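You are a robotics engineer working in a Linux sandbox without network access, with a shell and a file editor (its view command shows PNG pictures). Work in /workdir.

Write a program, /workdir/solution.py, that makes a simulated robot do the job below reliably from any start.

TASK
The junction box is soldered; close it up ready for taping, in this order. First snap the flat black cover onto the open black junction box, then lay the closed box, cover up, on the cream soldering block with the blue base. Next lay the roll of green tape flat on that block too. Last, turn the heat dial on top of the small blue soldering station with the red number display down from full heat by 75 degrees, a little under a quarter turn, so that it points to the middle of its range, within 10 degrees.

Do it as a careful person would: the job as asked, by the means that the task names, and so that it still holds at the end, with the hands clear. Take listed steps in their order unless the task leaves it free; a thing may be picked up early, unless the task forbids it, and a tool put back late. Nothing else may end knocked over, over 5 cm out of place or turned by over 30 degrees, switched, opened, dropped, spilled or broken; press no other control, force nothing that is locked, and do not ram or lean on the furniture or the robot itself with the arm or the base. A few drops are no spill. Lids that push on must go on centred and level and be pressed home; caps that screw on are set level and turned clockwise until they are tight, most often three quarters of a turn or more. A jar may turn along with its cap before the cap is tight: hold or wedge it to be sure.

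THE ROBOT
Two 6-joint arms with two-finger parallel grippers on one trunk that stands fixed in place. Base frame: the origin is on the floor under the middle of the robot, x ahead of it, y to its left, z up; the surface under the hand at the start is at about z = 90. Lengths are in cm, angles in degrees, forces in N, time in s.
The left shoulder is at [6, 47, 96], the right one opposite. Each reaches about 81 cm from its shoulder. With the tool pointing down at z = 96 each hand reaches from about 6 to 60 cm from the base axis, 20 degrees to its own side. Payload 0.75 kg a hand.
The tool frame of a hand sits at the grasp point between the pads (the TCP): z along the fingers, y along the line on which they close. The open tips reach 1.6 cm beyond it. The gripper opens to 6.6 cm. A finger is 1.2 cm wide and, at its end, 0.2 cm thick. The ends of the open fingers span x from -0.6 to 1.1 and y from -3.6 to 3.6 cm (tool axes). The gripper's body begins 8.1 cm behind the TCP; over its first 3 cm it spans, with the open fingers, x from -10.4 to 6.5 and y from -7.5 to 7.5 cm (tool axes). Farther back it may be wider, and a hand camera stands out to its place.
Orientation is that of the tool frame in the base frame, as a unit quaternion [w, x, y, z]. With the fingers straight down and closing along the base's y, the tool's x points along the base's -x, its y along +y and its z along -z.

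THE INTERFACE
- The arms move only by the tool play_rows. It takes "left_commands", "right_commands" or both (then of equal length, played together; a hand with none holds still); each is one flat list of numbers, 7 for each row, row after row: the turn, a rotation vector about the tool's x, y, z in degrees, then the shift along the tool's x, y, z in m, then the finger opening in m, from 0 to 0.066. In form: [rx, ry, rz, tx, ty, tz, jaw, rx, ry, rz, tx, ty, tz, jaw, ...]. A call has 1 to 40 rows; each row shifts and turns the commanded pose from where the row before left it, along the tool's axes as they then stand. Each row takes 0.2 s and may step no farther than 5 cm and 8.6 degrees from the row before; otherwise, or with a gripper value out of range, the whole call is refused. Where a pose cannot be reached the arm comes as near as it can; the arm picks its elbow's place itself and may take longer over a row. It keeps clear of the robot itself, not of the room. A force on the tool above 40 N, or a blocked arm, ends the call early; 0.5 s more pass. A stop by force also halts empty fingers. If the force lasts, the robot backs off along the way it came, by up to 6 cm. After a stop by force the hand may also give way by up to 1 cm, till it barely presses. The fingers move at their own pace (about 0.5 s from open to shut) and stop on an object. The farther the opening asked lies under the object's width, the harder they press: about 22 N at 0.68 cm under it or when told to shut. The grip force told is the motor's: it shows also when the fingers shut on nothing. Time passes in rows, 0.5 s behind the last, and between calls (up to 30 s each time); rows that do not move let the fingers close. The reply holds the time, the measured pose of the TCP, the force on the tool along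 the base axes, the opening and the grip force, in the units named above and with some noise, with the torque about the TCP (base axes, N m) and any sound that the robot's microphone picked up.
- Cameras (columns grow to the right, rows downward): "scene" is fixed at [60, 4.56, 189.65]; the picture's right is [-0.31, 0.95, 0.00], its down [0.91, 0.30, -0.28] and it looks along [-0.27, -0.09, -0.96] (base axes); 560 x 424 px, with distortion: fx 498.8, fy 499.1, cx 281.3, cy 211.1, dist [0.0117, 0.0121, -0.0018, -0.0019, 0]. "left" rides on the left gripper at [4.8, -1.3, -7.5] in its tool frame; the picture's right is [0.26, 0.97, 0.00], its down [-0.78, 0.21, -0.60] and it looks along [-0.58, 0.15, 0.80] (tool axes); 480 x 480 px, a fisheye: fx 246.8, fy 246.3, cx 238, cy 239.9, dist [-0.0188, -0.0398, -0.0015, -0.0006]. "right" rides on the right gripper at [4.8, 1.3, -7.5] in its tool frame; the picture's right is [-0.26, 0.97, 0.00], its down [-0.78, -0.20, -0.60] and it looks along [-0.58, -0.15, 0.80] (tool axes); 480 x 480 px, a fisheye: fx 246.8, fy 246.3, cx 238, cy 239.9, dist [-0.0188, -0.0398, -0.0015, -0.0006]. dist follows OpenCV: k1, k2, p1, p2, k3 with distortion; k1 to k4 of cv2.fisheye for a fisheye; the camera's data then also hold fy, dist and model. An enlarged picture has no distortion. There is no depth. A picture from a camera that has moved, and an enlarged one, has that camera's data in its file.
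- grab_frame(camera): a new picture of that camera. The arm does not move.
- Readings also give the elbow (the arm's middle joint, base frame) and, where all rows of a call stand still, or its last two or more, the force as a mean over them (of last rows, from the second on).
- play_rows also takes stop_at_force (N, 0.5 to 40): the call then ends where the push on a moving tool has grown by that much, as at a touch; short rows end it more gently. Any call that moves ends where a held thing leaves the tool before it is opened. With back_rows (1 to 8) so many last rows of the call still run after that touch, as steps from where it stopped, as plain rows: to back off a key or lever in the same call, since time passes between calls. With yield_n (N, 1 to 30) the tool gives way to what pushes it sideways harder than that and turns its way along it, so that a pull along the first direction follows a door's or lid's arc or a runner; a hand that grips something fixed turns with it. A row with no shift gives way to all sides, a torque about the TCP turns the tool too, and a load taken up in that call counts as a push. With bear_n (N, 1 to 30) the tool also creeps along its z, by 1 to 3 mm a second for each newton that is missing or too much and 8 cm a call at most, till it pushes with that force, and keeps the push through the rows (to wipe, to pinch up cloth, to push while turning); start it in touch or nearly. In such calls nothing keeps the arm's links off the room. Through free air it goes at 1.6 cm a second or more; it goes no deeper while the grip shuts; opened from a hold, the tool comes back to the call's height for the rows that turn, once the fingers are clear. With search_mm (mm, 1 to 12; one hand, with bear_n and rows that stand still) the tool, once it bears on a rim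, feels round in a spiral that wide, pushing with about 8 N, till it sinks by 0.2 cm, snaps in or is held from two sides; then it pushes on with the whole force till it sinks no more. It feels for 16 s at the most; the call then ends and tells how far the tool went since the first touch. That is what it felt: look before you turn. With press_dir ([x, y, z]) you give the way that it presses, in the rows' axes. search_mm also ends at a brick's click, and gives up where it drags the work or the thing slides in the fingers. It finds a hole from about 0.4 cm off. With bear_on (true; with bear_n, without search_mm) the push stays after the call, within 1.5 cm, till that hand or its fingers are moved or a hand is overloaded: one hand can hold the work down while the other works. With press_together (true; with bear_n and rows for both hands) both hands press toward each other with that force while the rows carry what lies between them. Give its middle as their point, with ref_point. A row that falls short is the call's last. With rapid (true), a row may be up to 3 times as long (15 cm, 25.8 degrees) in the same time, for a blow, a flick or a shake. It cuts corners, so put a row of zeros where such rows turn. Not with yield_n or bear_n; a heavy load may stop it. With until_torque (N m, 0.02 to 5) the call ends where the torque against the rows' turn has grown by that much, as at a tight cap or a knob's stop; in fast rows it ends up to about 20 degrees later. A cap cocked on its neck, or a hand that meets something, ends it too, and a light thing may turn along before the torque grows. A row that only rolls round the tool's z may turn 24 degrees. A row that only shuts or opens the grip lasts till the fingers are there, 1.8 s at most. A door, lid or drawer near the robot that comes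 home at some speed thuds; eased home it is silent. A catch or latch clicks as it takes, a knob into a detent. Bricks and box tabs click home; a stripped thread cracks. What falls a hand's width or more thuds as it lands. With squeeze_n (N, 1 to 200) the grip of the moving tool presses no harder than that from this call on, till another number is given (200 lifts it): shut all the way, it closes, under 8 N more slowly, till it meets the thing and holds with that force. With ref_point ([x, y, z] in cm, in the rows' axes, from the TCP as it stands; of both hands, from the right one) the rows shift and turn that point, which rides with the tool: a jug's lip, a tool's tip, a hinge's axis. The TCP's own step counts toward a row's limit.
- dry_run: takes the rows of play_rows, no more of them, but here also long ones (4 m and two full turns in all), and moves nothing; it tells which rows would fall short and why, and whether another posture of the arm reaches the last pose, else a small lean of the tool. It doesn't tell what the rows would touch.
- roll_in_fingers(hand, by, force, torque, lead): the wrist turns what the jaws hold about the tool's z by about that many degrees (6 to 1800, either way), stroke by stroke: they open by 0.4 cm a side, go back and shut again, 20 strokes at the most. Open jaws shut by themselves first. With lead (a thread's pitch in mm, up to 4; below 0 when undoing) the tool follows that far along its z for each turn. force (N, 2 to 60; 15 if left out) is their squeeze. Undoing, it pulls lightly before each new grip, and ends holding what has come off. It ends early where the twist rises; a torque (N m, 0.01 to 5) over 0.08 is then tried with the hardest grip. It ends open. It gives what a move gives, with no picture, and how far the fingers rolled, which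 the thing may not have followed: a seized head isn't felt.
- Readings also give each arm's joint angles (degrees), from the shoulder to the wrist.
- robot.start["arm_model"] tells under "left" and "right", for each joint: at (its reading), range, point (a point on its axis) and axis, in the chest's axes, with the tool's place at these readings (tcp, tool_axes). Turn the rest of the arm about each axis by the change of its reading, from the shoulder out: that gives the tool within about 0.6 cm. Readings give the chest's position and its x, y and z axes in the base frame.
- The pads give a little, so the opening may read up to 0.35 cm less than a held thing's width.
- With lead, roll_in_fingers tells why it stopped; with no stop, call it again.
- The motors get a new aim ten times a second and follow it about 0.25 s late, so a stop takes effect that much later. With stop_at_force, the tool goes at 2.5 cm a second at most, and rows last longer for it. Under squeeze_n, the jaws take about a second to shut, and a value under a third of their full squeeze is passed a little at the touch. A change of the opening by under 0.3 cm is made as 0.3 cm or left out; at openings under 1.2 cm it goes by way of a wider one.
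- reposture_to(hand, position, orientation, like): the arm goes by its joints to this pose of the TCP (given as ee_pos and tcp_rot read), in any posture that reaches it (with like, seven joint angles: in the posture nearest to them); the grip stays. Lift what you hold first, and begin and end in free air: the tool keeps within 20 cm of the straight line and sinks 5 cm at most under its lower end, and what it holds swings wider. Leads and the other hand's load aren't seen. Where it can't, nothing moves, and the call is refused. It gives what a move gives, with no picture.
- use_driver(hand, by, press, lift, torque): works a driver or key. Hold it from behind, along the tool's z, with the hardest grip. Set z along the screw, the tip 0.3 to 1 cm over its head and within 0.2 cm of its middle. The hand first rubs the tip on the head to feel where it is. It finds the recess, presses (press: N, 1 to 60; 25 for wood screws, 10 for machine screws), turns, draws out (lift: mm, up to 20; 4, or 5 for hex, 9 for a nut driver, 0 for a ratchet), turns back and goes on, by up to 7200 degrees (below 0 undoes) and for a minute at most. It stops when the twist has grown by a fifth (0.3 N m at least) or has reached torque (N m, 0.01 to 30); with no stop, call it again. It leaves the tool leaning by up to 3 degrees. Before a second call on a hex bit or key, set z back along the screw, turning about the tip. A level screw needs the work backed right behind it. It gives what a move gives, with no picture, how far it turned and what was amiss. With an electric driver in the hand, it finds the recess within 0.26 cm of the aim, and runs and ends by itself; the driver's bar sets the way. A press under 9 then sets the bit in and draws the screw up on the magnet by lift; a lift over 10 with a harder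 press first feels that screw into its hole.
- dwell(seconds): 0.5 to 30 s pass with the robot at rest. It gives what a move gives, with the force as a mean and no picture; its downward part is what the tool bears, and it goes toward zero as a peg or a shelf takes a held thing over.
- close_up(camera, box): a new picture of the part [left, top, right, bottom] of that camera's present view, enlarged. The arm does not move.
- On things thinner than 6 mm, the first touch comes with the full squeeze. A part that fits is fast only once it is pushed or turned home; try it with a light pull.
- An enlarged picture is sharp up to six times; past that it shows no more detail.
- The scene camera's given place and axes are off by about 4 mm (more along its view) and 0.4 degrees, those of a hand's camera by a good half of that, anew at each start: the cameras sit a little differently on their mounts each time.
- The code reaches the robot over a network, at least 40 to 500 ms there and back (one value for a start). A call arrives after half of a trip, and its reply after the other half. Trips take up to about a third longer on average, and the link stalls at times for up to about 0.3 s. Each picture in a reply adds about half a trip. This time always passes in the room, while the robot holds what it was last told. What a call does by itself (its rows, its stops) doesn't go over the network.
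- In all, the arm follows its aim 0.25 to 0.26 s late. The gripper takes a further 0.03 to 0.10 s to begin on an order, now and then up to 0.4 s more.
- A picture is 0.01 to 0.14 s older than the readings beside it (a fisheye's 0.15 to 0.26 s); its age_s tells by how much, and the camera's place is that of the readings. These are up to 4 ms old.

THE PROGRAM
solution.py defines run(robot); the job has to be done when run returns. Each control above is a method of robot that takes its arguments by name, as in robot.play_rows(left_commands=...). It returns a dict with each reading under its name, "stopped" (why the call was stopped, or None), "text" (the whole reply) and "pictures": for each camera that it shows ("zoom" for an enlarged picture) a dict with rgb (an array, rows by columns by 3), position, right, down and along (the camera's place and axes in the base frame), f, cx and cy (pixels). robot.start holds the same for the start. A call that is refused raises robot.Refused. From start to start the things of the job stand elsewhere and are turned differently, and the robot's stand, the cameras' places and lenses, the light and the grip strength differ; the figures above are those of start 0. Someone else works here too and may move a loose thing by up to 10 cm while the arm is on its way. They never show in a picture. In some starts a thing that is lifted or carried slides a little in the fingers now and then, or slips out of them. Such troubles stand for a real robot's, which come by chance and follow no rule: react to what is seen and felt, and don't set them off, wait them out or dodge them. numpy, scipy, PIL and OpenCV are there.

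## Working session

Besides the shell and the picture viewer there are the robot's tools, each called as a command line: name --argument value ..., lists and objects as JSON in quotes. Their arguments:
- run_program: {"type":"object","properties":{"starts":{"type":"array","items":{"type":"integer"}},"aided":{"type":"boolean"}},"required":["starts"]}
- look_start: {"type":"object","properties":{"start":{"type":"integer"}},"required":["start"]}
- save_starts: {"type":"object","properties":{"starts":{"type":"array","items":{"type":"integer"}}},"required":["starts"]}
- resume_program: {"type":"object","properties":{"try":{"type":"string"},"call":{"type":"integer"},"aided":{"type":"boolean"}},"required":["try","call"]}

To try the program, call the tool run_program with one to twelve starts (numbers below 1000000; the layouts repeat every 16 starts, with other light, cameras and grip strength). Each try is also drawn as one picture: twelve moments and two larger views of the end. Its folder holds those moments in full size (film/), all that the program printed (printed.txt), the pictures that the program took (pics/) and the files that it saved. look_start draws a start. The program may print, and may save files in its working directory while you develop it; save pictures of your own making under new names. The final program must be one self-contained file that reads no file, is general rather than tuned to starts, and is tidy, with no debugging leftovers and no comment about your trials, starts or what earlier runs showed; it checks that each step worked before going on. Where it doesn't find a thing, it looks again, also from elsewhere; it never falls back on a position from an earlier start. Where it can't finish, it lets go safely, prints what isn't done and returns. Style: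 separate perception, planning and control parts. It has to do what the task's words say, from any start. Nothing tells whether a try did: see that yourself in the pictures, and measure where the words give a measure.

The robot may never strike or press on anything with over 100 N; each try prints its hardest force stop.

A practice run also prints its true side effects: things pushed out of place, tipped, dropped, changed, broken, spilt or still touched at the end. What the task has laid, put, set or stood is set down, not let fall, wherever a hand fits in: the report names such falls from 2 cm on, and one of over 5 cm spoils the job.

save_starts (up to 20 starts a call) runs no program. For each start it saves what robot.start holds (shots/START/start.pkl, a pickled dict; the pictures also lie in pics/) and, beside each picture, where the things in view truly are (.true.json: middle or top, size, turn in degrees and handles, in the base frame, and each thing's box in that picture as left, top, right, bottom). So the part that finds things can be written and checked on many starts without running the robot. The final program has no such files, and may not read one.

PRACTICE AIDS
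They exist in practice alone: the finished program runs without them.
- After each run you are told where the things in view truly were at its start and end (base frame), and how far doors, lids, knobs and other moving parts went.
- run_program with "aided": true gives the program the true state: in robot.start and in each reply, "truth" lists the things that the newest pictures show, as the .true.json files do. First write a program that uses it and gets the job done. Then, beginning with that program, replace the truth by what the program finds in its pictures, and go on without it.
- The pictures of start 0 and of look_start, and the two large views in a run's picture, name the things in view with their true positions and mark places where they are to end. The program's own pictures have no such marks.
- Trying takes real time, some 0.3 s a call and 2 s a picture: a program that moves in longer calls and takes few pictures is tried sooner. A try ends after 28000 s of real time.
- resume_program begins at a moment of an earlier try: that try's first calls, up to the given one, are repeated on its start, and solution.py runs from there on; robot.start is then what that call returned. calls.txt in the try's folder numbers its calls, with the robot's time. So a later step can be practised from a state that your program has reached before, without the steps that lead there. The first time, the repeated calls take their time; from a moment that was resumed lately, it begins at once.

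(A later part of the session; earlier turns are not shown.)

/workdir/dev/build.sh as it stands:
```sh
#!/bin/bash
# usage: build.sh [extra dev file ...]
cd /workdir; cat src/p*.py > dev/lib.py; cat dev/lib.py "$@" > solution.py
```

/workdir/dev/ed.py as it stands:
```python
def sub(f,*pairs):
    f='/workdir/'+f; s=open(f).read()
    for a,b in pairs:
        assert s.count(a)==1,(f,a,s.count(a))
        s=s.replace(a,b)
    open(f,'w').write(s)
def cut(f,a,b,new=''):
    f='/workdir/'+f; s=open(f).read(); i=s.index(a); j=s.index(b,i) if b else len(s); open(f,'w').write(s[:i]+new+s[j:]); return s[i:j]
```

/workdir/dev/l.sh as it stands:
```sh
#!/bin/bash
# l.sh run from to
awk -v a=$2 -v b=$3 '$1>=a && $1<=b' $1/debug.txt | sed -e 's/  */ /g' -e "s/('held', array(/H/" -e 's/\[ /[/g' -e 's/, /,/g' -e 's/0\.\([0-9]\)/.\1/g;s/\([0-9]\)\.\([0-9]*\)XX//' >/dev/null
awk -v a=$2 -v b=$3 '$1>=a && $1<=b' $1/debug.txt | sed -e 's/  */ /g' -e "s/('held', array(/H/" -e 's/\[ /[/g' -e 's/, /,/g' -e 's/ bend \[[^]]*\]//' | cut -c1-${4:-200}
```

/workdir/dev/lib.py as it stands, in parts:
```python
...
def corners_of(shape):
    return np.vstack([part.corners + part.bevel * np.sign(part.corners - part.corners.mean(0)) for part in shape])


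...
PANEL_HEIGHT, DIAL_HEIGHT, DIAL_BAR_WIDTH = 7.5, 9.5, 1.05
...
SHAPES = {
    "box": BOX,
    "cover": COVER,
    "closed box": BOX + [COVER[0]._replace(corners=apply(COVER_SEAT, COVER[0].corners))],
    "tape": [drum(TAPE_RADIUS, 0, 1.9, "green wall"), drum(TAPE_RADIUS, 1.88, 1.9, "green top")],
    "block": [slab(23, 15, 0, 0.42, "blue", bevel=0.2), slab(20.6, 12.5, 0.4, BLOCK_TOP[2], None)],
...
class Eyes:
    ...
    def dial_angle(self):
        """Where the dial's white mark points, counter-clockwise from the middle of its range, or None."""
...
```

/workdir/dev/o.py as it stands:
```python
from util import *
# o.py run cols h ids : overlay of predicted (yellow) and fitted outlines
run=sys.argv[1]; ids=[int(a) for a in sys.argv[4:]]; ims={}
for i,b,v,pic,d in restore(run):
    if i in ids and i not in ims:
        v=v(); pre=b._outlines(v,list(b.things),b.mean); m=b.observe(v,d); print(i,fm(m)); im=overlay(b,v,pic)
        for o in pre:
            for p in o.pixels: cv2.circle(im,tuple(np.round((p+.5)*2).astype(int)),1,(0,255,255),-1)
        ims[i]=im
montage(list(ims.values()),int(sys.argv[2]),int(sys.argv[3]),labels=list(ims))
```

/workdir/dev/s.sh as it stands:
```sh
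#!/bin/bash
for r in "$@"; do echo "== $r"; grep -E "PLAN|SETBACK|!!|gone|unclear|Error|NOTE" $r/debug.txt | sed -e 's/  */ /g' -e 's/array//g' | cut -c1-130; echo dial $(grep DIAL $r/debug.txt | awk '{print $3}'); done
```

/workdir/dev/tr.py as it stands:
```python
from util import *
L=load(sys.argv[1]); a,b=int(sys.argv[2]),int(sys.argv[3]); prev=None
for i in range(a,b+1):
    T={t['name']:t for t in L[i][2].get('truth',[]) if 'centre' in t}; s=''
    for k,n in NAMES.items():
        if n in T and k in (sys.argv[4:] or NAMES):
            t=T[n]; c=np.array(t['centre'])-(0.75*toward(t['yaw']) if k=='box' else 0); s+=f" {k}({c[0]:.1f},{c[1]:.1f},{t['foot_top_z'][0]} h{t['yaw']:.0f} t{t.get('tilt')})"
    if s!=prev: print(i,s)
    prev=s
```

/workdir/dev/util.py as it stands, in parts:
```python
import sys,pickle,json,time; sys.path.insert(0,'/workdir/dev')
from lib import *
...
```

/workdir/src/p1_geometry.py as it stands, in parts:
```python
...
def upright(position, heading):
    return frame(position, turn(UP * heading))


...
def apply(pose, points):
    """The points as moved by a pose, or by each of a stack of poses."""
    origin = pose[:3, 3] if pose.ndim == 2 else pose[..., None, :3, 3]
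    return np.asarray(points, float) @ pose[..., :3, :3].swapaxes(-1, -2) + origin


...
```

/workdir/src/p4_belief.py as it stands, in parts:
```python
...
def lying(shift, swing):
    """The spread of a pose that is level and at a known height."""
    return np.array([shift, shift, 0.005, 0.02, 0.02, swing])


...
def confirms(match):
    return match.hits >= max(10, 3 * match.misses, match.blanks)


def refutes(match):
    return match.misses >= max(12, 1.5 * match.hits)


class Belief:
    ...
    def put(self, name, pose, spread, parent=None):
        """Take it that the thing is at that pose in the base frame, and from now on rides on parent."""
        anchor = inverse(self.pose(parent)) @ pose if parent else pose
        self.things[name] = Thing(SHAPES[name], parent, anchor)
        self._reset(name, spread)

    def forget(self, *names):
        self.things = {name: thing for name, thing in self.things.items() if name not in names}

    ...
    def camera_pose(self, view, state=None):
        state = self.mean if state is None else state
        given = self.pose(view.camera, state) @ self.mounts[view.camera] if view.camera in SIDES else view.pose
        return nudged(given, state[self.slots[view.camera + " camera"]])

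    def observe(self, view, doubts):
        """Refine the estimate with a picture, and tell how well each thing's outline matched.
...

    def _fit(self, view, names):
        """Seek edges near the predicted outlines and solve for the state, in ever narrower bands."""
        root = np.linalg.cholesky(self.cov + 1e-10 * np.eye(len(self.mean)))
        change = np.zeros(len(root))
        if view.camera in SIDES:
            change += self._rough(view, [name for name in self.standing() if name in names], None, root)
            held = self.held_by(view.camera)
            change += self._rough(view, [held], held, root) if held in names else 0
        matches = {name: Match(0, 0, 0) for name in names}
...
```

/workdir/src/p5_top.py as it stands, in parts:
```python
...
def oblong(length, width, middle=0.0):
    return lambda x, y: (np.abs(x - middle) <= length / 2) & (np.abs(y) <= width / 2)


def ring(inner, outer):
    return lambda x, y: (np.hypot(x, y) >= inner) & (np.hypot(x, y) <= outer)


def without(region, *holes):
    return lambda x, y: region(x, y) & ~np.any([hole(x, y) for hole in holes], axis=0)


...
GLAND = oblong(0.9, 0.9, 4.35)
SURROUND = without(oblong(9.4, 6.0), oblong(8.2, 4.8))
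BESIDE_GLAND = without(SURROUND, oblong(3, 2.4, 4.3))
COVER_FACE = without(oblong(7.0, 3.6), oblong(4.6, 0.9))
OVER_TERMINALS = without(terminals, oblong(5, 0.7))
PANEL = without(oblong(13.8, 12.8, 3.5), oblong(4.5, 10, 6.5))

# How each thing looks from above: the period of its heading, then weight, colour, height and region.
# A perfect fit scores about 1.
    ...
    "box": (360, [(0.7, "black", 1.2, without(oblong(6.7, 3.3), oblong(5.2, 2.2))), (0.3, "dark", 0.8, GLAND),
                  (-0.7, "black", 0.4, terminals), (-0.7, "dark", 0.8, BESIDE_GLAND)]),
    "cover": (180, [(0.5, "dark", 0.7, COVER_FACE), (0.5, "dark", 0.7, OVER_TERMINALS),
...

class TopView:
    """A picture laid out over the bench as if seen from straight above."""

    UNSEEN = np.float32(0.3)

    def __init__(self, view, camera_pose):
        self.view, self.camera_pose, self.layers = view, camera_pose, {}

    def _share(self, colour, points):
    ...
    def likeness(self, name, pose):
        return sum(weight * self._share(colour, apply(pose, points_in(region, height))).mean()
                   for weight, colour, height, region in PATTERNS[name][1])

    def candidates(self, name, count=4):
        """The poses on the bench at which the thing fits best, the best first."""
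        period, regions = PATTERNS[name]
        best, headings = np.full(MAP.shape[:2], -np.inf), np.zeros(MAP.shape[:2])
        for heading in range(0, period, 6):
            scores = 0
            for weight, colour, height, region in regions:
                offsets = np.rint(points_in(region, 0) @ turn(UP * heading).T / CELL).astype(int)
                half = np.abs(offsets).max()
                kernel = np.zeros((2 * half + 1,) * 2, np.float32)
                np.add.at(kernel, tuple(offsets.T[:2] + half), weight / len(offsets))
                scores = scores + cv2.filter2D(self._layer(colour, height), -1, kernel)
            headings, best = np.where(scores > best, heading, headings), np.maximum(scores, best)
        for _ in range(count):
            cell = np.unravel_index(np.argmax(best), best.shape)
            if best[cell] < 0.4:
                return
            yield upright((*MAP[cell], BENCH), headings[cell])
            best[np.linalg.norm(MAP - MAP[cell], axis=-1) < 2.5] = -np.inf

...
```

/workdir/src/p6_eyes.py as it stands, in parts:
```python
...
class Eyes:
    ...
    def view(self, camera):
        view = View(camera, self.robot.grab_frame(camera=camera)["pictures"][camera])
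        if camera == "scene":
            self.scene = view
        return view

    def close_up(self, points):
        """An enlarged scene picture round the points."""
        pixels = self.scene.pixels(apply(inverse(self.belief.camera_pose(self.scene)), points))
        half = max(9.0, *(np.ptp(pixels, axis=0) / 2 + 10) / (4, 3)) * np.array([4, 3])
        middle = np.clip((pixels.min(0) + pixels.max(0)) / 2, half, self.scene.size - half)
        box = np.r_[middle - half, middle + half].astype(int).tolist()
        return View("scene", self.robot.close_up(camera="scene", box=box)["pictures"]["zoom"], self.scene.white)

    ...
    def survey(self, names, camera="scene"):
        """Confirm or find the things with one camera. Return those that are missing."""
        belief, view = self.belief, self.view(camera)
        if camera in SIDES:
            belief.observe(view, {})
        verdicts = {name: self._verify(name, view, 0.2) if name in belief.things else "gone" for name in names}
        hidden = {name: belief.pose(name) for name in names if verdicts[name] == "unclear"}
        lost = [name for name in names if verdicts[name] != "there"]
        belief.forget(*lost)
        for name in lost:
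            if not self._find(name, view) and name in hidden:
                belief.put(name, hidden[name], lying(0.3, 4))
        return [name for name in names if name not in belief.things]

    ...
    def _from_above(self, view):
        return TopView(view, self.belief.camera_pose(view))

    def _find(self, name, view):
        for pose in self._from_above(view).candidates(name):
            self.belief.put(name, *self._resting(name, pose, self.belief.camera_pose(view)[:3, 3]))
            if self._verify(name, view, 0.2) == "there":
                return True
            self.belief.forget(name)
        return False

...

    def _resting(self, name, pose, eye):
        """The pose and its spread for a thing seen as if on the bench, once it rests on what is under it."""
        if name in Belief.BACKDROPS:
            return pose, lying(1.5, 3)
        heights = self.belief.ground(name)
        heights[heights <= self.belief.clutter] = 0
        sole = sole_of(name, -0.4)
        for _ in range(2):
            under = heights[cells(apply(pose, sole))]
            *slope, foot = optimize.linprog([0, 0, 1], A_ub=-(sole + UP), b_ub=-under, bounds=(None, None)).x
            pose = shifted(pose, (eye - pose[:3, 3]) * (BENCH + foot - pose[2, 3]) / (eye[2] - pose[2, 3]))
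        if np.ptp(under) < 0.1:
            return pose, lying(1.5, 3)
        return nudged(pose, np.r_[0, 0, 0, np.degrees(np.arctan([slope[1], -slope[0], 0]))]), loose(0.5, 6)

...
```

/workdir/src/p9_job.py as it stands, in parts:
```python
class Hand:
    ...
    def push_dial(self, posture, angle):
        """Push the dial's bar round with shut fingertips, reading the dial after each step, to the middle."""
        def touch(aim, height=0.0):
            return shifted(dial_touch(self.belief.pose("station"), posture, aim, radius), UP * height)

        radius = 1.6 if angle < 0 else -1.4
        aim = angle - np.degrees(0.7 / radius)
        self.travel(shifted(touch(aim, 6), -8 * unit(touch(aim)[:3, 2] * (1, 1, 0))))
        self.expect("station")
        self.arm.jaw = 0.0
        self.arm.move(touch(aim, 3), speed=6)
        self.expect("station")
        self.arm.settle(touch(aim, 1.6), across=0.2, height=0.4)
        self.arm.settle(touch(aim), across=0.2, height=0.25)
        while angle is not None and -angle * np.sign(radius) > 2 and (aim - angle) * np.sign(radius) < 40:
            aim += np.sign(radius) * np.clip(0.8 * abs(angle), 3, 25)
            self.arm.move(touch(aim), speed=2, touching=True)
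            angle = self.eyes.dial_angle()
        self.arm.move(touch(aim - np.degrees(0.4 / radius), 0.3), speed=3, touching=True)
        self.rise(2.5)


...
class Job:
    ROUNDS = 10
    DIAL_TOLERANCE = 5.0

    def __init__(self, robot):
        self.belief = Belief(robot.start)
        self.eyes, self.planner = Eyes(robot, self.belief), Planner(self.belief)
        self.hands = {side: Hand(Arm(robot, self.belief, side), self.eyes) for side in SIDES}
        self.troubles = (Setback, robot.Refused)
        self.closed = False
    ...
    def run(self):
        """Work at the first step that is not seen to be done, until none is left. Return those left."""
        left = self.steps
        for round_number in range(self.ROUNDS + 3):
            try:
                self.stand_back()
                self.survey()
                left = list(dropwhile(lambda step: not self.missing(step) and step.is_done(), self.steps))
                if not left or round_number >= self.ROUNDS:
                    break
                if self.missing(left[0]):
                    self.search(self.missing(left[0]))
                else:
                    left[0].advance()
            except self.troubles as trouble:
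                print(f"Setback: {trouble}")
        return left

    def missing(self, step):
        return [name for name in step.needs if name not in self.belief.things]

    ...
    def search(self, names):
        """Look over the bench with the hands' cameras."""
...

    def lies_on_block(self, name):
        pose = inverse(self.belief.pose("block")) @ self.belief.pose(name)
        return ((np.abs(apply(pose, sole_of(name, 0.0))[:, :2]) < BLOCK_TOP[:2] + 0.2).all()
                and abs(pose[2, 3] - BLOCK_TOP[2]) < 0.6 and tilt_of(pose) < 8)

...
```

```bash
cd /workdir; for s in 0 2 4 5; do dev/s.sh runs/018_start$s | head -8; done; dev/l.sh runs/018_start5 24 36 150
```

```text
== runs/018_start0
13 PLAN cover cost 0.8 right lean 26 x 0 open 5.2 to (39.85,0.88,91.37 h12 t0)
39 !! snap None
51 verify box unclear 0.43 (40.47,1.35,92.07 h-168 t0)
51 verify box gone 0.46 (37.75,-9.75,90.00 h0 t0)
51 verify box unclear 0.43 (39.50,-19.50,90.00 h-60 t0)
51 verify box gone 0.30 (36.00,-1.92,91.38 h60 t23)
51 verify cover unclear 0.84 (40.70,1.35,92.07 h12 t0)
== runs/018_start2
13 PLAN cover cost 2.8 right lean 18 x 0 open 5.2 to (38.42,-0.69,91.37 h13 t0)
26 SETBACK the box is not where it was
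28 PLAN aside (35.32,5.11,90.00 h43 t0)
43 verify box unclear 0.57 (38.30,-0.90,90.00 h-167 t0)
45 PLAN cover cost 0.7 right lean 26 x 0 open 5.2 to (38.55,-0.90,91.37 h12 t0)
64 !! snap None
76 verify box unclear 0.30 (38.32,-0.96,92.07 h18 t0)
== runs/018_start4
13 PLAN cover cost 0.4 left lean 26 x 0 open 5.2 to (38.17,-1.93,91.37 h121 t0)
17 SETBACK the box is not where it was
25 verify box gone -0.01 (38.23,-1.87,90.00 h-59 t0)
27 PLAN cover cost 2.2 right lean 10 x 0 open 5.2 to (44.18,-8.18,91.37 h121 t0)
45 !! snap None
57 verify box unclear 0.46 (43.25,-7.65,92.07 h120 t0)
57 verify box gone 0.45 (62.50,-3.25,90.00 h-36 t0)
== runs/018_start5
13 PLAN cover cost 1.0 left lean 18 x 0 open 5.2 to (42.58,3.88,91.37 h113 t0)
31 !! snap None
43 verify box gone 0.42 (42.75,-11.00,90.00 h6 t0)
43 verify box gone 0.42 (40.00,-21.25,90.00 h-72 t0)
43 verify box unclear 0.30 (90.25,3.50,90.00 h-54 t0)
43 verify cover unclear 0.17 (46.50,-9.25,90.00 h90 t0)
43 verify cover unclear 0.74 (43.82,12.67,91.89 h30 t0)
24 mv l [42.82 2.99 95.07] err [-0.12 0.04 0.33] F [-14.7,17.0,-4.5] 3.8
25 see left ['cover','box'] leftF:26/0/0 block:31/0/0 station:4/6/2 tape:38/2/0 box:19/0/0 cover:51/0/4 chi 7 [0.02 0.53 0.07 0.1 0.12 0.1 ] H[-0.05,0
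26 mv l [43.18 2.93 94.17] err [-0.01 -0.03 -0.09] F [-1.8,3.5,5.1] 3.8
27 see left ['cover','box'] leftF:26/0/0 block:29/0/0 station:1/7/4 tape:36/3/0 box:20/0/0 cover:54/0/0 chi 1 [-0. -0.03 0.01 -0.01 0.03 -0.05] H[-0.0
28 mv l [43.19 2.93 93.08] err [-0.08 -0.12 0.32] F [13.0,-16.3,3.4] 3.8
29 press 12 [43. 2.93 93.34] [-2.4,3.1,5.0]
30 press 18 [42.91 2.98 93.34] [-4.0,5.8,10.9]
31 !! snap None
31 press 24 [42.82 3.08 93.26] [-6.5,9.1,11.4]
32 press 0 [43.04 2.86 93.51] [-9.0,9.6,-4.4]
33 grip 5.25 5.28
34 mv l [43.04 2.84 96.55] err [0.02 0.14 -0.14] F [1.8,-2.1,-8.3] 5.28
35 mv l [21.84 39.96 117.57] err [-0.45 0.02 0.34] F [6.1,-5.2,5.0] 6.6
```

```bash
cd /workdir; python3 - <<'E'
import sys; sys.path.insert(0,'/workdir/dev')
from ed import *
sub('src/p9_job.py',('lambda step: not self.missing(step) and step.is_done()','lambda step: step.is_done()'),
('''                if self.missing(left[0]):
                    self.search(self.missing(left[0]))
''','''                if self.missing(*left[0].needs):
                    self.search(self.missing(*left[0].needs))
'''),
('''    def missing(self, step):
        return [name for name in step.needs if''','''    def missing(self, *names):
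        return [name for name in names if'''),
('''    def lies_on_block(self, name):
''','''    def lies_on_block(self, name):
        if self.missing("block", name):
            return False
'''),
('''        angle = self.eyes.dial_angle()
        return angle is not''','''        angle = None if self.missing("station") else self.eyes.dial_angle()
        return angle is not'''))
E
dev/build.sh dev/rec.py; dev/l.sh runs/018_start2 13 26 130 | grep -v " mv "; grep -h "verify.*there" runs/018*/debug.txt | awk '{print $3,$(NF-3)}' | sort | awk '{if($1!=p){print; p=$1}}'; python3 dev/o.py runs/018_start2 2 600 26 43
```

```text
13 see scene ['cover'] box:76/0/15 cover:128/0/0 chi 2 
13 verify cover there 0.84 (31.53,-0.32,90.00 h90 t0)
13 PLAN cover cost 2.8 right lean 18 x 0 open 5.2 to (38.42,-0.69,91.37 h13 t0)
15 see right ['cover'] rightF:38/0/0 block:27/0/0 tape:16/0/0 box:43/0/10 cover:58/0/0 chi 7 [-0.14 0.38 0.34 0.74 2. -0.97] 
17 see right ['cover'] rightF:45/0/0 block:15/0/0 tape:17/1/0 box:53/0/9 cover:73/0/0 chi 1 [0.04 0.02 0.01 -0.06 -0.01 -0.03] 
21 see right ['cover'] rightF:38/0/0 block:5/0/0 tape:17/0/0 box:22/2/11 cover:84/0/1 chi 5 [-0.1 -0.06 0.07 -0.12 0.08 0.01] 
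22 grip 0.0 3.78
24 see right ['cover'] rightF:24/0/0 block:12/0/0 tape:10/0/0 box:40/6/8 cover:67/0/0 chi 2 [0. 0.01 0.05 -0.01 0.01 -0. ] H[0.08,
24 way [31.43 -0.01 95.13] [33.6 -0.24 95.13] [36.48 -0.53 95.13] [38.65 -0.76 95.13] [38.65 -0.76 95.13]
26 see right ['cover','box'] rightF:24/0/0 block:19/0/0 tape:20/0/0 box:11/12/5 cover:58/0/0 chi 20 [0. 0. 0. 0. 0. 0.] H[0.08,-0.
26 see right ['cover','box'] rightF:24/0/0 block:20/0/0 tape:21/0/0 box:11/12/5 cover:57/0/0 chi 4 [0. 0. 0. 0. 0. 0.] H[0.08,-0.0
26 see right ['cover','box'] rightF:24/0/0 block:20/0/0 tape:20/0/0 box:11/12/5 cover:57/0/0 chi 4 [0. 0. 0. 0. 0. 0.] H[0.08,-0.0
26 SETBACK the box is not where it was
block 1.07
box 0.71
closed 0.63
cover 0.68
station 0.83
tape 1.00
26 rightF:24/0 block:19/0 tape:19/1 box:11/12 cover:58/0
43 box:87/19 cover:66/0
```

View /workdir/view/a.png

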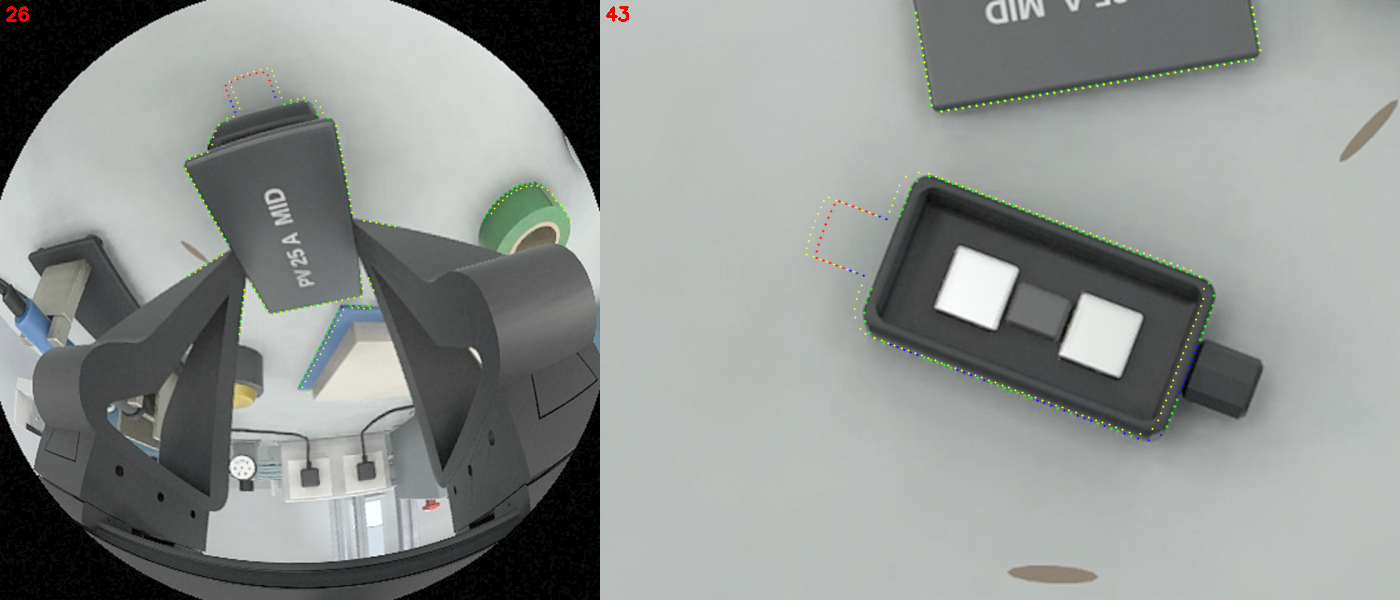

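```bash
cd /workdir; python3 - <<'E'
import sys; sys.path.insert(0,'/workdir/dev')
from ed import *
cut('src/p5_top.py','# How each thing looks','class TopView','''# How each thing looks from above: the period of its heading, its face and what lies round it. These are
# given as weight, colour, height and region. A perfect fit scores about 1.
Pattern = namedtuple("Pattern", "period face surround")
PATTERNS = {
    "tape": Pattern(1, [(1.0, "green", 1.9, ring(2.2, 2.9)), (-0.5, "green", 1.9, ring(0, 1.4))],
                    [(-0.7, "green", 1.0, ring(4.0, 4.6))]),
    "block": Pattern(180, [(0.3, "cream", 2.0, oblong(19.5, 11.5)), (-0.7, "blue", 2.0, oblong(20, 12)),
                           (0.8, "blue", 0.4, without(oblong(22.7, 14.7), oblong(21.6, 13.5)))], []),
    "box": Pattern(360, [(0.7, "black", 1.2, without(oblong(6.7, 3.3), oblong(5.2, 2.2))), (0.3, "dark", 0.8, GLAND),
                         (-0.7, "dark", 0.4, terminals)], [(-0.7, "dark", 0.8, BESIDE_GLAND)]),
    "cover": Pattern(180, [(0.5, "dark", 0.7, COVER_FACE), (0.5, "dark", 0.7, OVER_TERMINALS)],
                     [(-0.7, "dark", 0.7, SURROUND)]),
    "closed box": Pattern(360, [(0.35, "dark", 2.1, COVER_FACE), (0.45, "dark", 2.1, OVER_TERMINALS),
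                                (0.2, "dark", 0.8, GLAND)], [(-0.7, "dark", 0.8, BESIDE_GLAND)]),
    "station": Pattern(360, [(0.7, "dark", PANEL_HEIGHT, PANEL), (-0.4, "blue", PANEL_HEIGHT, PANEL),
                             (0.5, "red", 10.3, oblong(2.6, 7.6, 6.5))],
                       [(-0.4, "dark", PANEL_HEIGHT, without(oblong(18, 17, 3.5), oblong(15.5, 14.5, 3.5)))]),
}


'''.replace('(-0.7, "dark", 0.4, terminals)','(-0.7, "black", 0.4, terminals)'))
sub('src/p5_top.py',('in PATTERNS[name][1])','in PATTERNS[name].face)'),('period, regions = PATTERNS[name]','period, face, surround = PATTERNS[name]'),('region in regions:','region in face + surround:'))
cut('src/p6_eyes.py','    def _find(self','    def _resting','''    def _closer(self, view, name, pose):
        return self.close_up(apply(pose, corners_of(SHAPES[name]))) if view.camera == "scene" else view

    def _find(self, name, view):
        def hits(pose):
            self.belief.put(name, *self._resting(name, pose, self.belief.camera_pose(view)[:3, 3]))
            return self.belief.try_out(closer, name).hits

        for pose in self._from_above(view).candidates(name):
            closer = self._closer(view, name, pose)
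            if name in ("box", "closed box"):  # A dark neighbour can pass for the gland.
                pose = max(pose, pose @ upright((0, 0, 0), 180), key=hits)
            if hits(pose) and self._verify(name, closer) == "there":
                return True
            self.belief.forget(name)
        return False

    def _verify(self, name, view):
        saved = self.belief.mean, self.belief.cov.copy()
        match = self.belief.observe(view, {name: lying(0.2, 1.6)})[name]
        self.last_likeness = self._from_above(view).likeness(name, self.belief.pose(name))  # DEV
        if confirms(match) and self._from_above(view).likeness(name, self.belief.pose(name)) > 0.7:
            return "there"
        self.belief.mean, self.belief.cov = saved
        return "gone" if refutes(match) else "unclear"

''')
sub('src/p6_eyes.py',('''        verdicts = {name: self._verify(name, view, 0.2) if name in belief.things else "gone" for name in names}
        hidden = {name: belief.pose(name) for name in names if verdicts[name] == "unclear"}
        lost = [name for name in names if verdicts[name] != "there"]
''','''        verdicts = {name: self._verify(name, self._closer(view, name, belief.pose(name)))
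                    for name in names if name in belief.things}
        hidden = {name: belief.pose(name) for name in verdicts if verdicts[name] == "unclear"}
        lost = [name for name in names if verdicts.get(name) != "there"]
'''))
sub('src/p4_belief.py',('''    def _fit(self, view''','''    def try_out(self, view, name):
        """How well the thing's outline can be matched to the picture. The estimate is left as it is."""
        return self._fit(view, [name])[2][name]

    def _fit(self, view'''))
sub('src/p9_job.py',('ROUNDS = 10','ROUNDS = 8'))
E
dev/build.sh dev/rec.py; grep -h "verify" runs/018_start5/debug.txt | sed -n '14,40p' | cut -c1-70
```

```text
43  verify cover unclear 0.74 (43.82,12.67,91.89 h30 t0)
43  verify cover unclear 0.83 (42.58,3.42,92.07 h114 t0)
43  verify cover unclear 0.71 (20.50,-15.00,90.00 h84 t0)
45  verify box unclear 0.42 (68.00,2.25,90.00 h-90 t0)
45  verify cover unclear 0.79 (47.25,-8.50,90.00 h96 t0)
45  verify cover unclear 0.77 (50.75,-26.50,90.00 h0 t0)
45  verify cover unclear 0.71 (44.81,3.71,92.07 h102 t0)
45  verify cover unclear 0.69 (46.66,13.06,91.89 h72 t0)
47  verify box unclear 0.41 (77.50,23.00,90.00 h-12 t0)
47  verify cover there 0.74 (60.00,35.18,90.00 h90 t0)
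51  verify box unclear 0.49 (42.75,-7.75,90.00 h-6 t0)
51  verify box unclear 0.48 (42.75,-10.50,90.00 h0 t0)
51  verify box unclear 0.44 (37.50,17.50,90.00 h60 t0)
59  verify block there 1.10 (59.14,13.54,90.00 h88 t0)
60  verify station there 0.84 (72.90,-15.58,90.01 h-0 t0)
62  verify tape there 1.00 (45.61,12.46,89.99 h-7 t0)
63  verify closed box there 0.77 (43.22,3.20,90.00 h-67 t0)
65  verify box gone 0.43 (42.75,-10.75,90.00 h-6 t0)
65  verify box gone 0.41 (39.50,-21.25,90.00 h-72 t0)
65  verify box unclear 0.29 (90.00,2.75,90.00 h-48 t0)
67  verify box unclear 0.37 (67.81,2.67,90.21 h-90 t8)
67  verify box unclear 0.31 (60.00,-42.25,90.00 h-42 t0)
69  verify box gone 0.41 (77.25,22.75,90.00 h-18 t0)
73  verify box unclear 0.49 (42.50,-7.75,90.00 h-6 t0)
73  verify box gone 0.44 (42.75,-10.50,90.00 h0 t0)
73  verify box unclear 0.43 (38.75,18.75,90.00 h60 t0)
77  verify box gone 0.41 (77.50,-28.50,90.00 h180 t0)
```

run_program --starts '[2,4]' --aided true

```text
start 2: the program ran to its end; ended at 160 s after 118 calls; force stops 0; side effects: none; picture: runs/019_start2/film.png
truly, at the start (base frame, cm): middle junction box middle [39.6, -1.2, 90.8], turned 13.0 degrees; soldering block top [57.3, 11.4, 92.0], turned 79.0 degrees; insulating tape middle [41.0, 11.8, 90.9], turned -81.0 degrees; soldering heat dial middle [68.0, -20.0, 98.5], turned to 75.0 degrees (shut -75.0, open 75.0); flux dish middle [32.0, 15.0, 91.4], turned -90.0 degrees; soldering iron middle [48.7, -13.3, 95.0], turned -90.0 degrees; soldering iron cord middle [40.1, -22.2, 90.8]; middle junction box lid middle [32.0, -1.0, 90.3], turned -90.0 degrees; soldering iron stand middle [50.7, -13.5, 93.6], turned -90.0 degrees; soldering tip cleaner middle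 [54.5, -6.5, 92.1], turned -90.0 degrees; soldering block middle [57.3, 11.4, 91.0], turned 79.0 degrees; test button middle [60.5, 32.5, 105.6], slid to -0.0 (shut 0.0, open 0.5); cell tester power switch middle [60.5, 38.5, 105.7], turned to 8.0 degrees (shut 8.0, open -8.0); grey bench drawer middle [40.2, 10.0, 73.9], slid to 0.0 (shut 0.0, open 36.0); cell tester drawer middle [60.2, 42.5, 93.1], slid to 0.0 (shut 0.0, open 16.5); soldering station middle [71.5, -20.0, 95.1], turned -90.0 degrees
truly, at the end (base frame, cm): middle junction box middle [56.4, 7.1, 92.8], turned -56.0 degrees; soldering block top [57.3, 11.4, 92.0], turned 79.0 degrees; insulating tape middle [58.1, 16.4, 92.9], turned -66.0 degrees; soldering heat dial middle [68.0, -20.0, 98.5], turned to -0.1 degrees (shut -75.0, open 75.0); soldering iron cord middle [40.1, -22.2, 90.8]; flux dish middle [32.0, 15.0, 91.4], turned -90.0 degrees; cell tester power switch middle [60.5, 38.5, 105.7], turned to 8.0 degrees (shut 8.0, open -8.0); test button middle [60.5, 32.5, 105.6], slid to -0.0 (shut 0.0, open 0.5); soldering iron middle [48.7, -13.3, 95.0], turned -90.0 degrees
truly, parts that move: soldering heat dial turns from -75 (shut) to 75 (open) degrees: 75 at the start, -0.1 to 75 on the way, -0.1 at the end; test button slides from 0 (shut) to 5 (open) mm: -0 at the start, -0 to -0 on the way, -0 at the end; cell tester power switch turns from 8 (shut) to -8 (open) degrees: 8 at the start, 8 to 8 on the way, 8 at the end; grey bench drawer slides from 0 (shut) to 360 (open) mm: 0 at the start, 0 to 0 on the way, 0 at the end; cell tester drawer slides from 0 (shut) to 165 (open) mm: 0 at the start, 0 to 0 on the way, 0 at the end; stop button slides from 0 (shut) to 5 (open) mm: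 -0 at the start, -0 to -0 on the way, -0 at the end; air valve lever turns from 0 (shut) to 90 (open) degrees: 90 at the start, 90 to 90 on the way, 90 at the end

start 4: the program ran to its end; ended at 254 s after 143 calls; force stops 0; side effects: none; picture: runs/019_start4/film.png
truly, at the start (base frame, cm): middle junction box middle [38.4, -2.8, 90.8], turned -59.0 degrees; soldering block top [57.6, 8.3, 92.0], turned -171.0 degrees; insulating tape middle [39.8, 8.6, 90.9], turned 88.0 degrees; soldering heat dial middle [68.0, -25.0, 98.5], turned to 75.0 degrees (shut -75.0, open 75.0); flux dish middle [32.0, 10.0, 91.4], turned -90.0 degrees; middle junction box lid middle [32.0, -6.0, 90.3], turned -90.0 degrees; soldering iron middle [48.8, -18.3, 95.0], turned -90.0 degrees; soldering iron cord middle [40.1, -27.2, 90.8]; soldering iron stand middle [50.8, -18.5, 93.6], turned -90.0 degrees; soldering tip cleaner middle [54.5, -11.5, 92.1], turned -90.0 degrees; soldering block middle [57.6, 8.3, 91.0], turned -171.0 degrees; grey bench drawer middle [40.2, 5.0, 73.9], slid to 0.0 (shut 0.0, open 36.0); test button middle [60.5, 27.5, 105.6], slid to -0.0 (shut 0.0, open 0.5); cell tester power switch middle [60.5, 33.5, 105.7], turned to 8.0 degrees (shut 8.0, open -8.0)
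truly, at the end (base frame, cm): middle junction box middle [60.8, 9.1, 92.8], turned -36.0 degrees; soldering block top [57.6, 8.3, 92.0], turned -171.0 degrees; insulating tape middle [52.3, 8.3, 92.9], turned 153.0 degrees; soldering heat dial middle [68.0, -25.0, 98.5], turned to 0.2 degrees (shut -75.0, open 75.0); soldering iron cord middle [40.1, -27.2, 90.8]; soldering iron middle [48.8, -18.3, 95.0], turned -90.0 degrees; cell tester power switch middle [60.5, 33.5, 105.7], turned to 8.0 degrees (shut 8.0, open -8.0); flux dish middle [32.0, 10.0, 91.4], turned -90.0 degrees; test button middle [60.5, 27.5, 105.6], slid to -0.0 (shut 0.0, open 0.5)
truly, parts that move: soldering heat dial turns from -75 (shut) to 75 (open) degrees: 75 at the start, 0.2 to 75 on the way, 0.2 at the end; grey bench drawer slides from 0 (shut) to 360 (open) mm: 0 at the start, 0 to 0 on the way, 0 at the end; test button slides from 0 (shut) to 5 (open) mm: -0 at the start, -0 to -0 on the way, -0 at the end; cell tester power switch turns from 8 (shut) to -8 (open) degrees: 8 at the start, 8 to 8 on the way, 8 at the end; cell tester drawer slides from 0 (shut) to 165 (open) mm: 0 at the start, 0 to 0 on the way, 0 at the end; stop button slides from 0 (shut) to 5 (open) mm: -0 at the start, -0 to -0 on the way, -0 at the end; air valve lever turns from 0 (shut) to 90 (open) degrees: 90 at the start, 90 to 90 on the way, 90 at the end
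Setback: the tape is not where it was
```

```bash
cd /workdir; dev/s.sh runs/019_start4; python3 dev/tr.py runs/019_start4 0 143 tape | head -8
```

```text
== runs/019_start4
13 PLAN cover cost 0.4 left lean 26 x 0 open 5.2 to (38.17,-1.93,91.37 h121 t0)
36 !! snap None
46 PLAN closed box cost 3.9 left lean 33 x 0 open 5.2 to (60.66,9.93,92.00 h-36 t0)
71 PLAN tape cost 1.7 left lean 26 x -1 open 2.5 to (52.87,8.64,92.00 h-21 t0)
79 SETBACK the tape is not where it was
87 PLAN tape cost 2.0 left lean 26 x 3 open 2.5 to (52.87,8.63,92.01 h69 t0)
116 PLAN dial right 40 52
131 !! click None
dial -75.0 -75.0 -71.1 -44.1 -24.3 -13.7 -0.4 -0.0
0  tape(39.8,8.6,90.0 h88 t0)
96  tape(40.0,8.2,90.0 h93 t2)
97  tape(40.2,8.3,91.5 h93 t2)
99  tape(52.5,8.5,93.5 h157 t1)
101  tape(52.4,8.4,92.4 h157 t0)
102  tape(52.7,8.8,92.6 h157 t0)
103  tape(52.7,8.4,92.9 h157 t1)
104  tape(52.4,8.5,91.9 h157 t1)
```

run_program --starts '[5,6,7,8,10,11]' --aided true

```text
start 5: the program ran to its end; ended at 166 s after 121 calls; force stops 0; side effects: none; picture: runs/020_start5/film.png
truly, at the start (base frame, cm): middle junction box middle [43.6, 2.9, 90.8], turned -67.0 degrees; soldering block top [59.0, 14.0, 92.0], turned -92.0 degrees; insulating tape middle [45.5, 12.8, 90.9], turned 96.0 degrees; soldering heat dial middle [73.0, -15.0, 98.5], turned to 75.0 degrees (shut -75.0, open 75.0); flux dish middle [37.0, 20.0, 91.4], turned -90.0 degrees; middle junction box lid middle [37.0, 4.0, 90.3], turned -90.0 degrees; soldering iron cord middle [45.1, -17.2, 90.8]; soldering iron middle [53.7, -8.3, 95.0], turned -90.0 degrees; soldering block middle [59.0, 14.0, 91.0], turned -92.0 degrees; soldering iron stand middle [55.7, -8.5, 93.6], turned -90.0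 degrees; soldering tip cleaner middle [59.5, -1.5, 92.1], turned -90.0 degrees; grey bench drawer middle [45.2, 15.0, 73.9], slid to 0.0 (shut 0.0, open 36.0); test button middle [65.5, 37.5, 105.6], slid to -0.0 (shut 0.0, open 0.5); cell tester power switch middle [65.5, 43.5, 105.7], turned to 8.0 degrees (shut 8.0, open -8.0)
truly, at the end (base frame, cm): middle junction box middle [59.4, 10.5, 92.8], turned -32.0 degrees; soldering block top [59.0, 14.0, 92.0], turned -92.0 degrees; insulating tape middle [59.0, 19.0, 92.9], turned 116.0 degrees; soldering heat dial middle [73.0, -15.0, 98.5], turned to -1.0 degrees (shut -75.0, open 75.0); flux dish middle [37.0, 20.0, 91.4], turned -90.0 degrees; soldering iron cord middle [45.1, -17.2, 90.8]
truly, parts that move: soldering heat dial turns from -75 (shut) to 75 (open) degrees: 75 at the start, -1 to 75 on the way, -1 at the end; grey bench drawer slides from 0 (shut) to 360 (open) mm: 0 at the start, 0 to 0 on the way, 0 at the end; test button slides from 0 (shut) to 5 (open) mm: -0 at the start, -0 to -0 on the way, -0 at the end; cell tester power switch turns from 8 (shut) to -8 (open) degrees: 8 at the start, 8 to 8 on the way, 8 at the end; cell tester drawer slides from 0 (shut) to 165 (open) mm: 0 at the start, 0 to 0 on the way, 0 at the end; air valve lever turns from 0 (shut) to 90 (open) degrees: 90 at the start, 90 to 90 on the way, 90 at the end

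start 6: the program ran to its end; ended at 190 s after 116 calls; force stops 0; side effects: none; picture: runs/020_start6/film.png
truly, at the start (base frame, cm): middle junction box middle [36.1, 0.8, 90.8], turned 93.0 degrees; soldering block top [54.0, 14.0, 92.0], turned -92.0 degrees; insulating tape middle [41.0, 18.8, 90.9], turned 106.0 degrees; soldering heat dial middle [68.0, -15.0, 98.5], turned to 75.0 degrees (shut -75.0, open 75.0); flux dish middle [32.0, 20.0, 91.4], turned -90.0 degrees; soldering iron cord middle [40.1, -17.2, 90.8]; soldering iron middle [48.7, -8.3, 95.0], turned -90.0 degrees; middle junction box lid middle [32.0, 4.0, 90.3], turned -90.0 degrees; soldering iron stand middle [50.7, -8.5, 93.6], turned -90.0 degrees; soldering block middle [54.0, 14.0, 91.0], turned -92.0 degrees; soldering tip cleaner middle [54.5, -1.5, 92.1], turned -90.0 degrees; test button middle [60.5, 37.5, 105.6], slid to -0.0 (shut 0.0, open 0.5); grey bench drawer middle [40.2, 15.0, 73.9], slid to 0.0 (shut 0.0, open 36.0); cell tester power switch middle [60.5, 43.5, 105.7], turned to 8.0 degrees (shut 8.0, open -8.0)
truly, at the end (base frame, cm): middle junction box middle [53.0, 10.5, 92.8], turned 133.0 degrees; soldering block top [54.0, 14.0, 92.0], turned -92.0 degrees; insulating tape middle [53.1, 19.0, 92.9], turned 121.0 degrees; soldering heat dial middle [68.0, -15.0, 98.5], turned to 0.5 degrees (shut -75.0, open 75.0); flux dish middle [32.0, 20.0, 91.4], turned -90.0 degrees; soldering iron cord middle [40.1, -17.2, 90.8]; cell tester power switch middle [60.5, 43.5, 105.7], turned to 8.0 degrees (shut 8.0, open -8.0); test button middle [60.5, 37.5, 105.6], slid to -0.0 (shut 0.0, open 0.5)
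truly, parts that move: soldering heat dial turns from -75 (shut) to 75 (open) degrees: 75 at the start, 0.5 to 75 on the way, 0.5 at the end; test button slides from 0 (shut) to 5 (open) mm: -0 at the start, -0 to -0 on the way, -0 at the end; grey bench drawer slides from 0 (shut) to 360 (open) mm: 0 at the start, 0 to 0 on the way, 0 at the end; cell tester power switch turns from 8 (shut) to -8 (open) degrees: 8 at the start, 8 to 8 on the way, 8 at the end; cell tester drawer slides from 0 (shut) to 165 (open) mm: 0 at the start, 0 to 0 on the way, 0 at the end; cell tester probe bars slides from 0 (shut) to 16 (open) mm: -0 at the start, -0 to -0 on the way, -0 at the end; air valve lever turns from 0 (shut) to 90 (open) degrees: 90 at the start, 90 to 90 on the way, 90 at the end

start 7: the program ran to its end; ended at 200 s after 128 calls; force stops 0; side effects: none; picture: runs/020_start7/film.png
truly, at the start (base frame, cm): middle junction box middle [38.7, 7.5, 90.8], turned 75.0 degrees; soldering block top [61.0, 24.1, 92.0], turned -99.0 degrees; insulating tape middle [45.5, 25.3, 90.9], turned -143.0 degrees; soldering heat dial middle [68.0, -10.0, 98.5], turned to 75.0 degrees (shut -75.0, open 75.0); soldering iron cord middle [40.1, -12.2, 90.8]; soldering iron middle [48.7, -3.3, 95.0], turned -90.0 degrees; middle junction box lid middle [32.0, 9.0, 90.3], turned -90.0 degrees; flux dish middle [32.0, 25.0, 91.4], turned -90.0 degrees; soldering iron stand middle [50.7, -3.5, 93.6], turned -90.0 degrees; soldering tip cleaner middle [54.5, 3.5, 92.1], turned -90.0 degrees; test button middle [60.5, 42.5, 105.6], slid to -0.0 (shut 0.0, open 0.5); soldering block middle [61.0, 24.1, 91.0], turned -99.0 degrees; grey bench drawer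 middle [40.2, 20.0, 73.9], slid to 0.0 (shut 0.0, open 36.0); cell tester power switch middle [60.5, 48.5, 105.7], turned to 8.0 degrees (shut 8.0, open -8.0)
truly, at the end (base frame, cm): middle junction box middle [59.7, 21.6, 92.8], turned 141.0 degrees; soldering block top [61.0, 24.1, 92.0], turned -99.0 degrees; insulating tape middle [62.9, 28.8, 92.9], turned -123.0 degrees; soldering heat dial middle [68.0, -10.0, 98.5], turned to 0.7 degrees (shut -75.0, open 75.0); flux dish middle [32.0, 25.0, 91.4], turned -90.0 degrees; test button middle [60.5, 42.5, 105.6], slid to -0.0 (shut 0.0, open 0.5); cell tester power switch middle [60.5, 48.5, 105.7], turned to 8.0 degrees (shut 8.0, open -8.0); soldering iron cord middle [40.1, -12.2, 90.8]
truly, parts that move: soldering heat dial turns from -75 (shut) to 75 (open) degrees: 75 at the start, 0.7 to 75 on the way, 0.7 at the end; test button slides from 0 (shut) to 5 (open) mm: -0 at the start, -0 to -0 on the way, -0 at the end; grey bench drawer slides from 0 (shut) to 360 (open) mm: 0 at the start, 0 to 0 on the way, 0 at the end; cell tester power switch turns from 8 (shut) to -8 (open) degrees: 8 at the start, 8 to 8 on the way, 8 at the end; stop button slides from 0 (shut) to 5 (open) mm: -0 at the start, -0 to -0 on the way, -0 at the end; cell tester drawer slides from 0 (shut) to 165 (open) mm: 0 at the start, 0 to 0 on the way, 0 at the end; cell tester probe bars slides from 0 (shut) to 16 (open) mm: -0 at the start, -0 to -0 on the way, -0 at the end; start button slides from 0 (shut) to 5 (open) mm: -0 at the start, -0 to -0 on the way, -0 at the end
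Setback: the box is not where it was

start 8: the program ran to its end; ended at 180 s after 118 calls; force stops 0; side effects: none; picture: runs/020_start8/film.png
truly, at the start (base frame, cm): middle junction box middle [42.5, 5.4, 90.8], turned 142.0 degrees; soldering block top [57.9, 16.7, 92.0], turned 86.0 degrees; insulating tape middle [31.7, 11.7, 90.9], turned 95.0 degrees; soldering heat dial middle [68.0, -15.0, 98.5], turned to 75.0 degrees (shut -75.0, open 75.0); flux dish middle [32.0, 20.0, 91.4], turned -90.0 degrees; middle junction box lid middle [32.0, 4.0, 90.3], turned -90.0 degrees; soldering iron middle [48.7, -8.3, 95.0], turned -90.0 degrees; soldering iron cord middle [40.1, -17.2, 90.8]; soldering iron stand middle [50.7, -8.5, 93.6], turned -90.0 degrees; soldering tip cleaner middle [54.5, -1.5, 92.1], turned -90.0 degrees; soldering block middle [57.9, 16.7, 91.0], turned 86.0 degrees; test button middle [60.5, 37.5, 105.6], slid to -0.0 (shut 0.0, open 0.5); grey bench drawer middle [40.2, 15.0, 73.9], slid to 0.0 (shut 0.0, open 36.0); cell tester power switch middle [60.5, 43.5, 105.7], turned to 8.0 degrees (shut 8.0, open -8.0)
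truly, at the end (base frame, cm): middle junction box middle [57.0, 13.3, 92.8], turned 131.0 degrees; soldering block top [57.9, 16.7, 92.0], turned 86.0 degrees; insulating tape middle [57.2, 21.7, 92.9], turned 124.0 degrees; soldering heat dial middle [68.0, -15.0, 98.5], turned to 0.7 degrees (shut -75.0, open 75.0); flux dish middle [32.0, 20.0, 91.4], turned -90.0 degrees; soldering iron cord middle [40.1, -17.2, 90.8]
truly, parts that move: soldering heat dial turns from -75 (shut) to 75 (open) degrees: 75 at the start, 0.7 to 75 on the way, 0.7 at the end; test button slides from 0 (shut) to 5 (open) mm: -0 at the start, -0 to -0 on the way, -0 at the end; grey bench drawer slides from 0 (shut) to 360 (open) mm: 0 at the start, 0 to 0 on the way, 0 at the end; cell tester power switch turns from 8 (shut) to -8 (open) degrees: 8 at the start, 8 to 8 on the way, 8 at the end; cell tester drawer slides from 0 (shut) to 165 (open) mm: 0 at the start, 0 to 0 on the way, 0 at the end; air valve lever turns from 0 (shut) to 90 (open) degrees: 90 at the start, 90 to 90 on the way, 90 at the end

start 10: the program ran to its end; ended at 199 s after 123 calls; force stops 0; side effects: none; picture: runs/020_start10/film.png
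truly, at the start (base frame, cm): middle junction box middle [35.9, -7.9, 90.8], turned 20.0 degrees; soldering block top [59.0, 9.0, 92.0], turned -92.0 degrees; insulating tape middle [42.6, 24.4, 90.9], turned 81.0 degrees; soldering heat dial middle [73.0, -20.0, 98.5], turned to 75.0 degrees (shut -75.0, open 75.0); flux dish middle [37.0, 15.0, 91.4], turned -90.0 degrees; middle junction box lid middle [37.0, -1.0, 90.3], turned -90.0 degrees; soldering iron middle [53.7, -13.3, 95.0], turned -90.0 degrees; soldering iron cord middle [45.1, -22.2, 90.8]; soldering iron stand middle [55.7, -13.5, 93.6], turned -90.0 degrees; soldering tip cleaner middle [59.5, -6.5, 92.1], turned -90.0 degrees; soldering block middle [59.0, 9.0, 91.0], turned -92.0 degrees; grey bench drawer middle [45.2, 10.0, 73.9], slid to 0.0 (shut 0.0, open 36.0)
truly, at the end (base frame, cm): middle junction box middle [58.5, 3.5, 92.8], turned 30.0 degrees; soldering block top [59.0, 8.9, 92.0], turned -92.0 degrees; insulating tape middle [58.1, 13.8, 92.9], turned 59.0 degrees; soldering heat dial middle [73.0, -20.0, 98.5], turned to -0.2 degrees (shut -75.0, open 75.0); flux dish middle [37.0, 15.0, 91.4], turned -90.0 degrees; soldering iron cord middle [45.1, -22.2, 90.8]
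truly, parts that move: soldering heat dial turns from -75 (shut) to 75 (open) degrees: 75 at the start, -0.2 to 75 on the way, -0.2 at the end; grey bench drawer slides from 0 (shut) to 360 (open) mm: 0 at the start, 0 to 0 on the way, 0 at the end; test button slides from 0 (shut) to 5 (open) mm: -0 at the start, -0 to -0 on the way, -0 at the end; cell tester power switch turns from 8 (shut) to -8 (open) degrees: 8 at the start, 8 to 8 on the way, 8 at the end; cell tester drawer slides from 0 (shut) to 165 (open) mm: 0 at the start, 0 to 0 on the way, 0 at the end; cell tester probe bars slides from 0 (shut) to 16 (open) mm: -0 at the start, -0 to -0 on the way, -0 at the end; air valve lever turns from 0 (shut) to 90 (open) degrees: 90 at the start, 90 to 90 on the way, 90 at the end

start 11: the program ran to its end; ended at 166 s after 120 calls; force stops 0; side effects: none; picture: runs/020_start11/film.png
truly, at the start (base frame, cm): middle junction box middle [44.2, 1.5, 90.8], turned 71.0 degrees; soldering block top [59.0, 9.0, 92.0], turned -92.0 degrees; insulating tape middle [46.0, 11.0, 90.9], turned -90.0 degrees; soldering heat dial middle [73.0, -20.0, 98.5], turned to 75.0 degrees (shut -75.0, open 75.0); flux dish middle [37.0, 15.0, 91.4], turned -90.0 degrees; middle junction box lid middle [37.0, -1.0, 90.3], turned -90.0 degrees; soldering iron cord middle [45.1, -22.2, 90.8]; soldering iron middle [53.7, -13.3, 95.0], turned -90.0 degrees; soldering iron stand middle [55.7, -13.5, 93.6], turned -90.0 degrees; soldering block middle [59.0, 9.0, 91.0], turned -92.0 degrees; soldering tip cleaner middle [59.5, -6.5, 92.1], turned -90.0 degrees; grey bench drawer middle [45.2, 10.0, 73.9], slid to 0.0 (shut 0.0, open 36.0); test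 button middle [65.5, 32.5, 105.6], slid to -0.0 (shut 0.0, open 0.5)
truly, at the end (base frame, cm): middle junction box middle [58.2, 5.5, 92.8], turned 133.0 degrees; soldering block top [59.0, 9.0, 92.0], turned -92.0 degrees; insulating tape middle [58.1, 13.9, 92.9], turned -74.0 degrees; soldering heat dial middle [73.0, -20.0, 98.5], turned to 0.9 degrees (shut -75.0, open 75.0); flux dish middle [37.0, 15.0, 91.4], turned -90.0 degrees; soldering iron cord middle [45.1, -22.2, 90.8]; cell tester power switch middle [65.5, 38.5, 105.7], turned to 8.0 degrees (shut 8.0, open -8.0)
truly, parts that move: soldering heat dial turns from -75 (shut) to 75 (open) degrees: 75 at the start, 0.7 to 75 on the way, 0.9 at the end; grey bench drawer slides from 0 (shut) to 360 (open) mm: 0 at the start, 0 to 0 on the way, 0 at the end; test button slides from 0 (shut) to 5 (open) mm: -0 at the start, -0 to -0 on the way, -0 at the end; cell tester power switch turns from 8 (shut) to -8 (open) degrees: 8 at the start, 8 to 8 on the way, 8 at the end; cell tester drawer slides from 0 (shut) to 165 (open) mm: 0 at the start, 0 to 0 on the way, 0 at the end; cell tester probe bars slides from 0 (shut) to 16 (open) mm: -0 at the start, -0 to -0 on the way, -0 at the end; stop button slides from 0 (shut) to 5 (open) mm: -0 at the start, -0 to -0 on the way, -0 at the end; air valve lever turns from 0 (shut) to 90 (open) degrees: 90 at the start, 90 to 90 on the way, 90 at the end
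```

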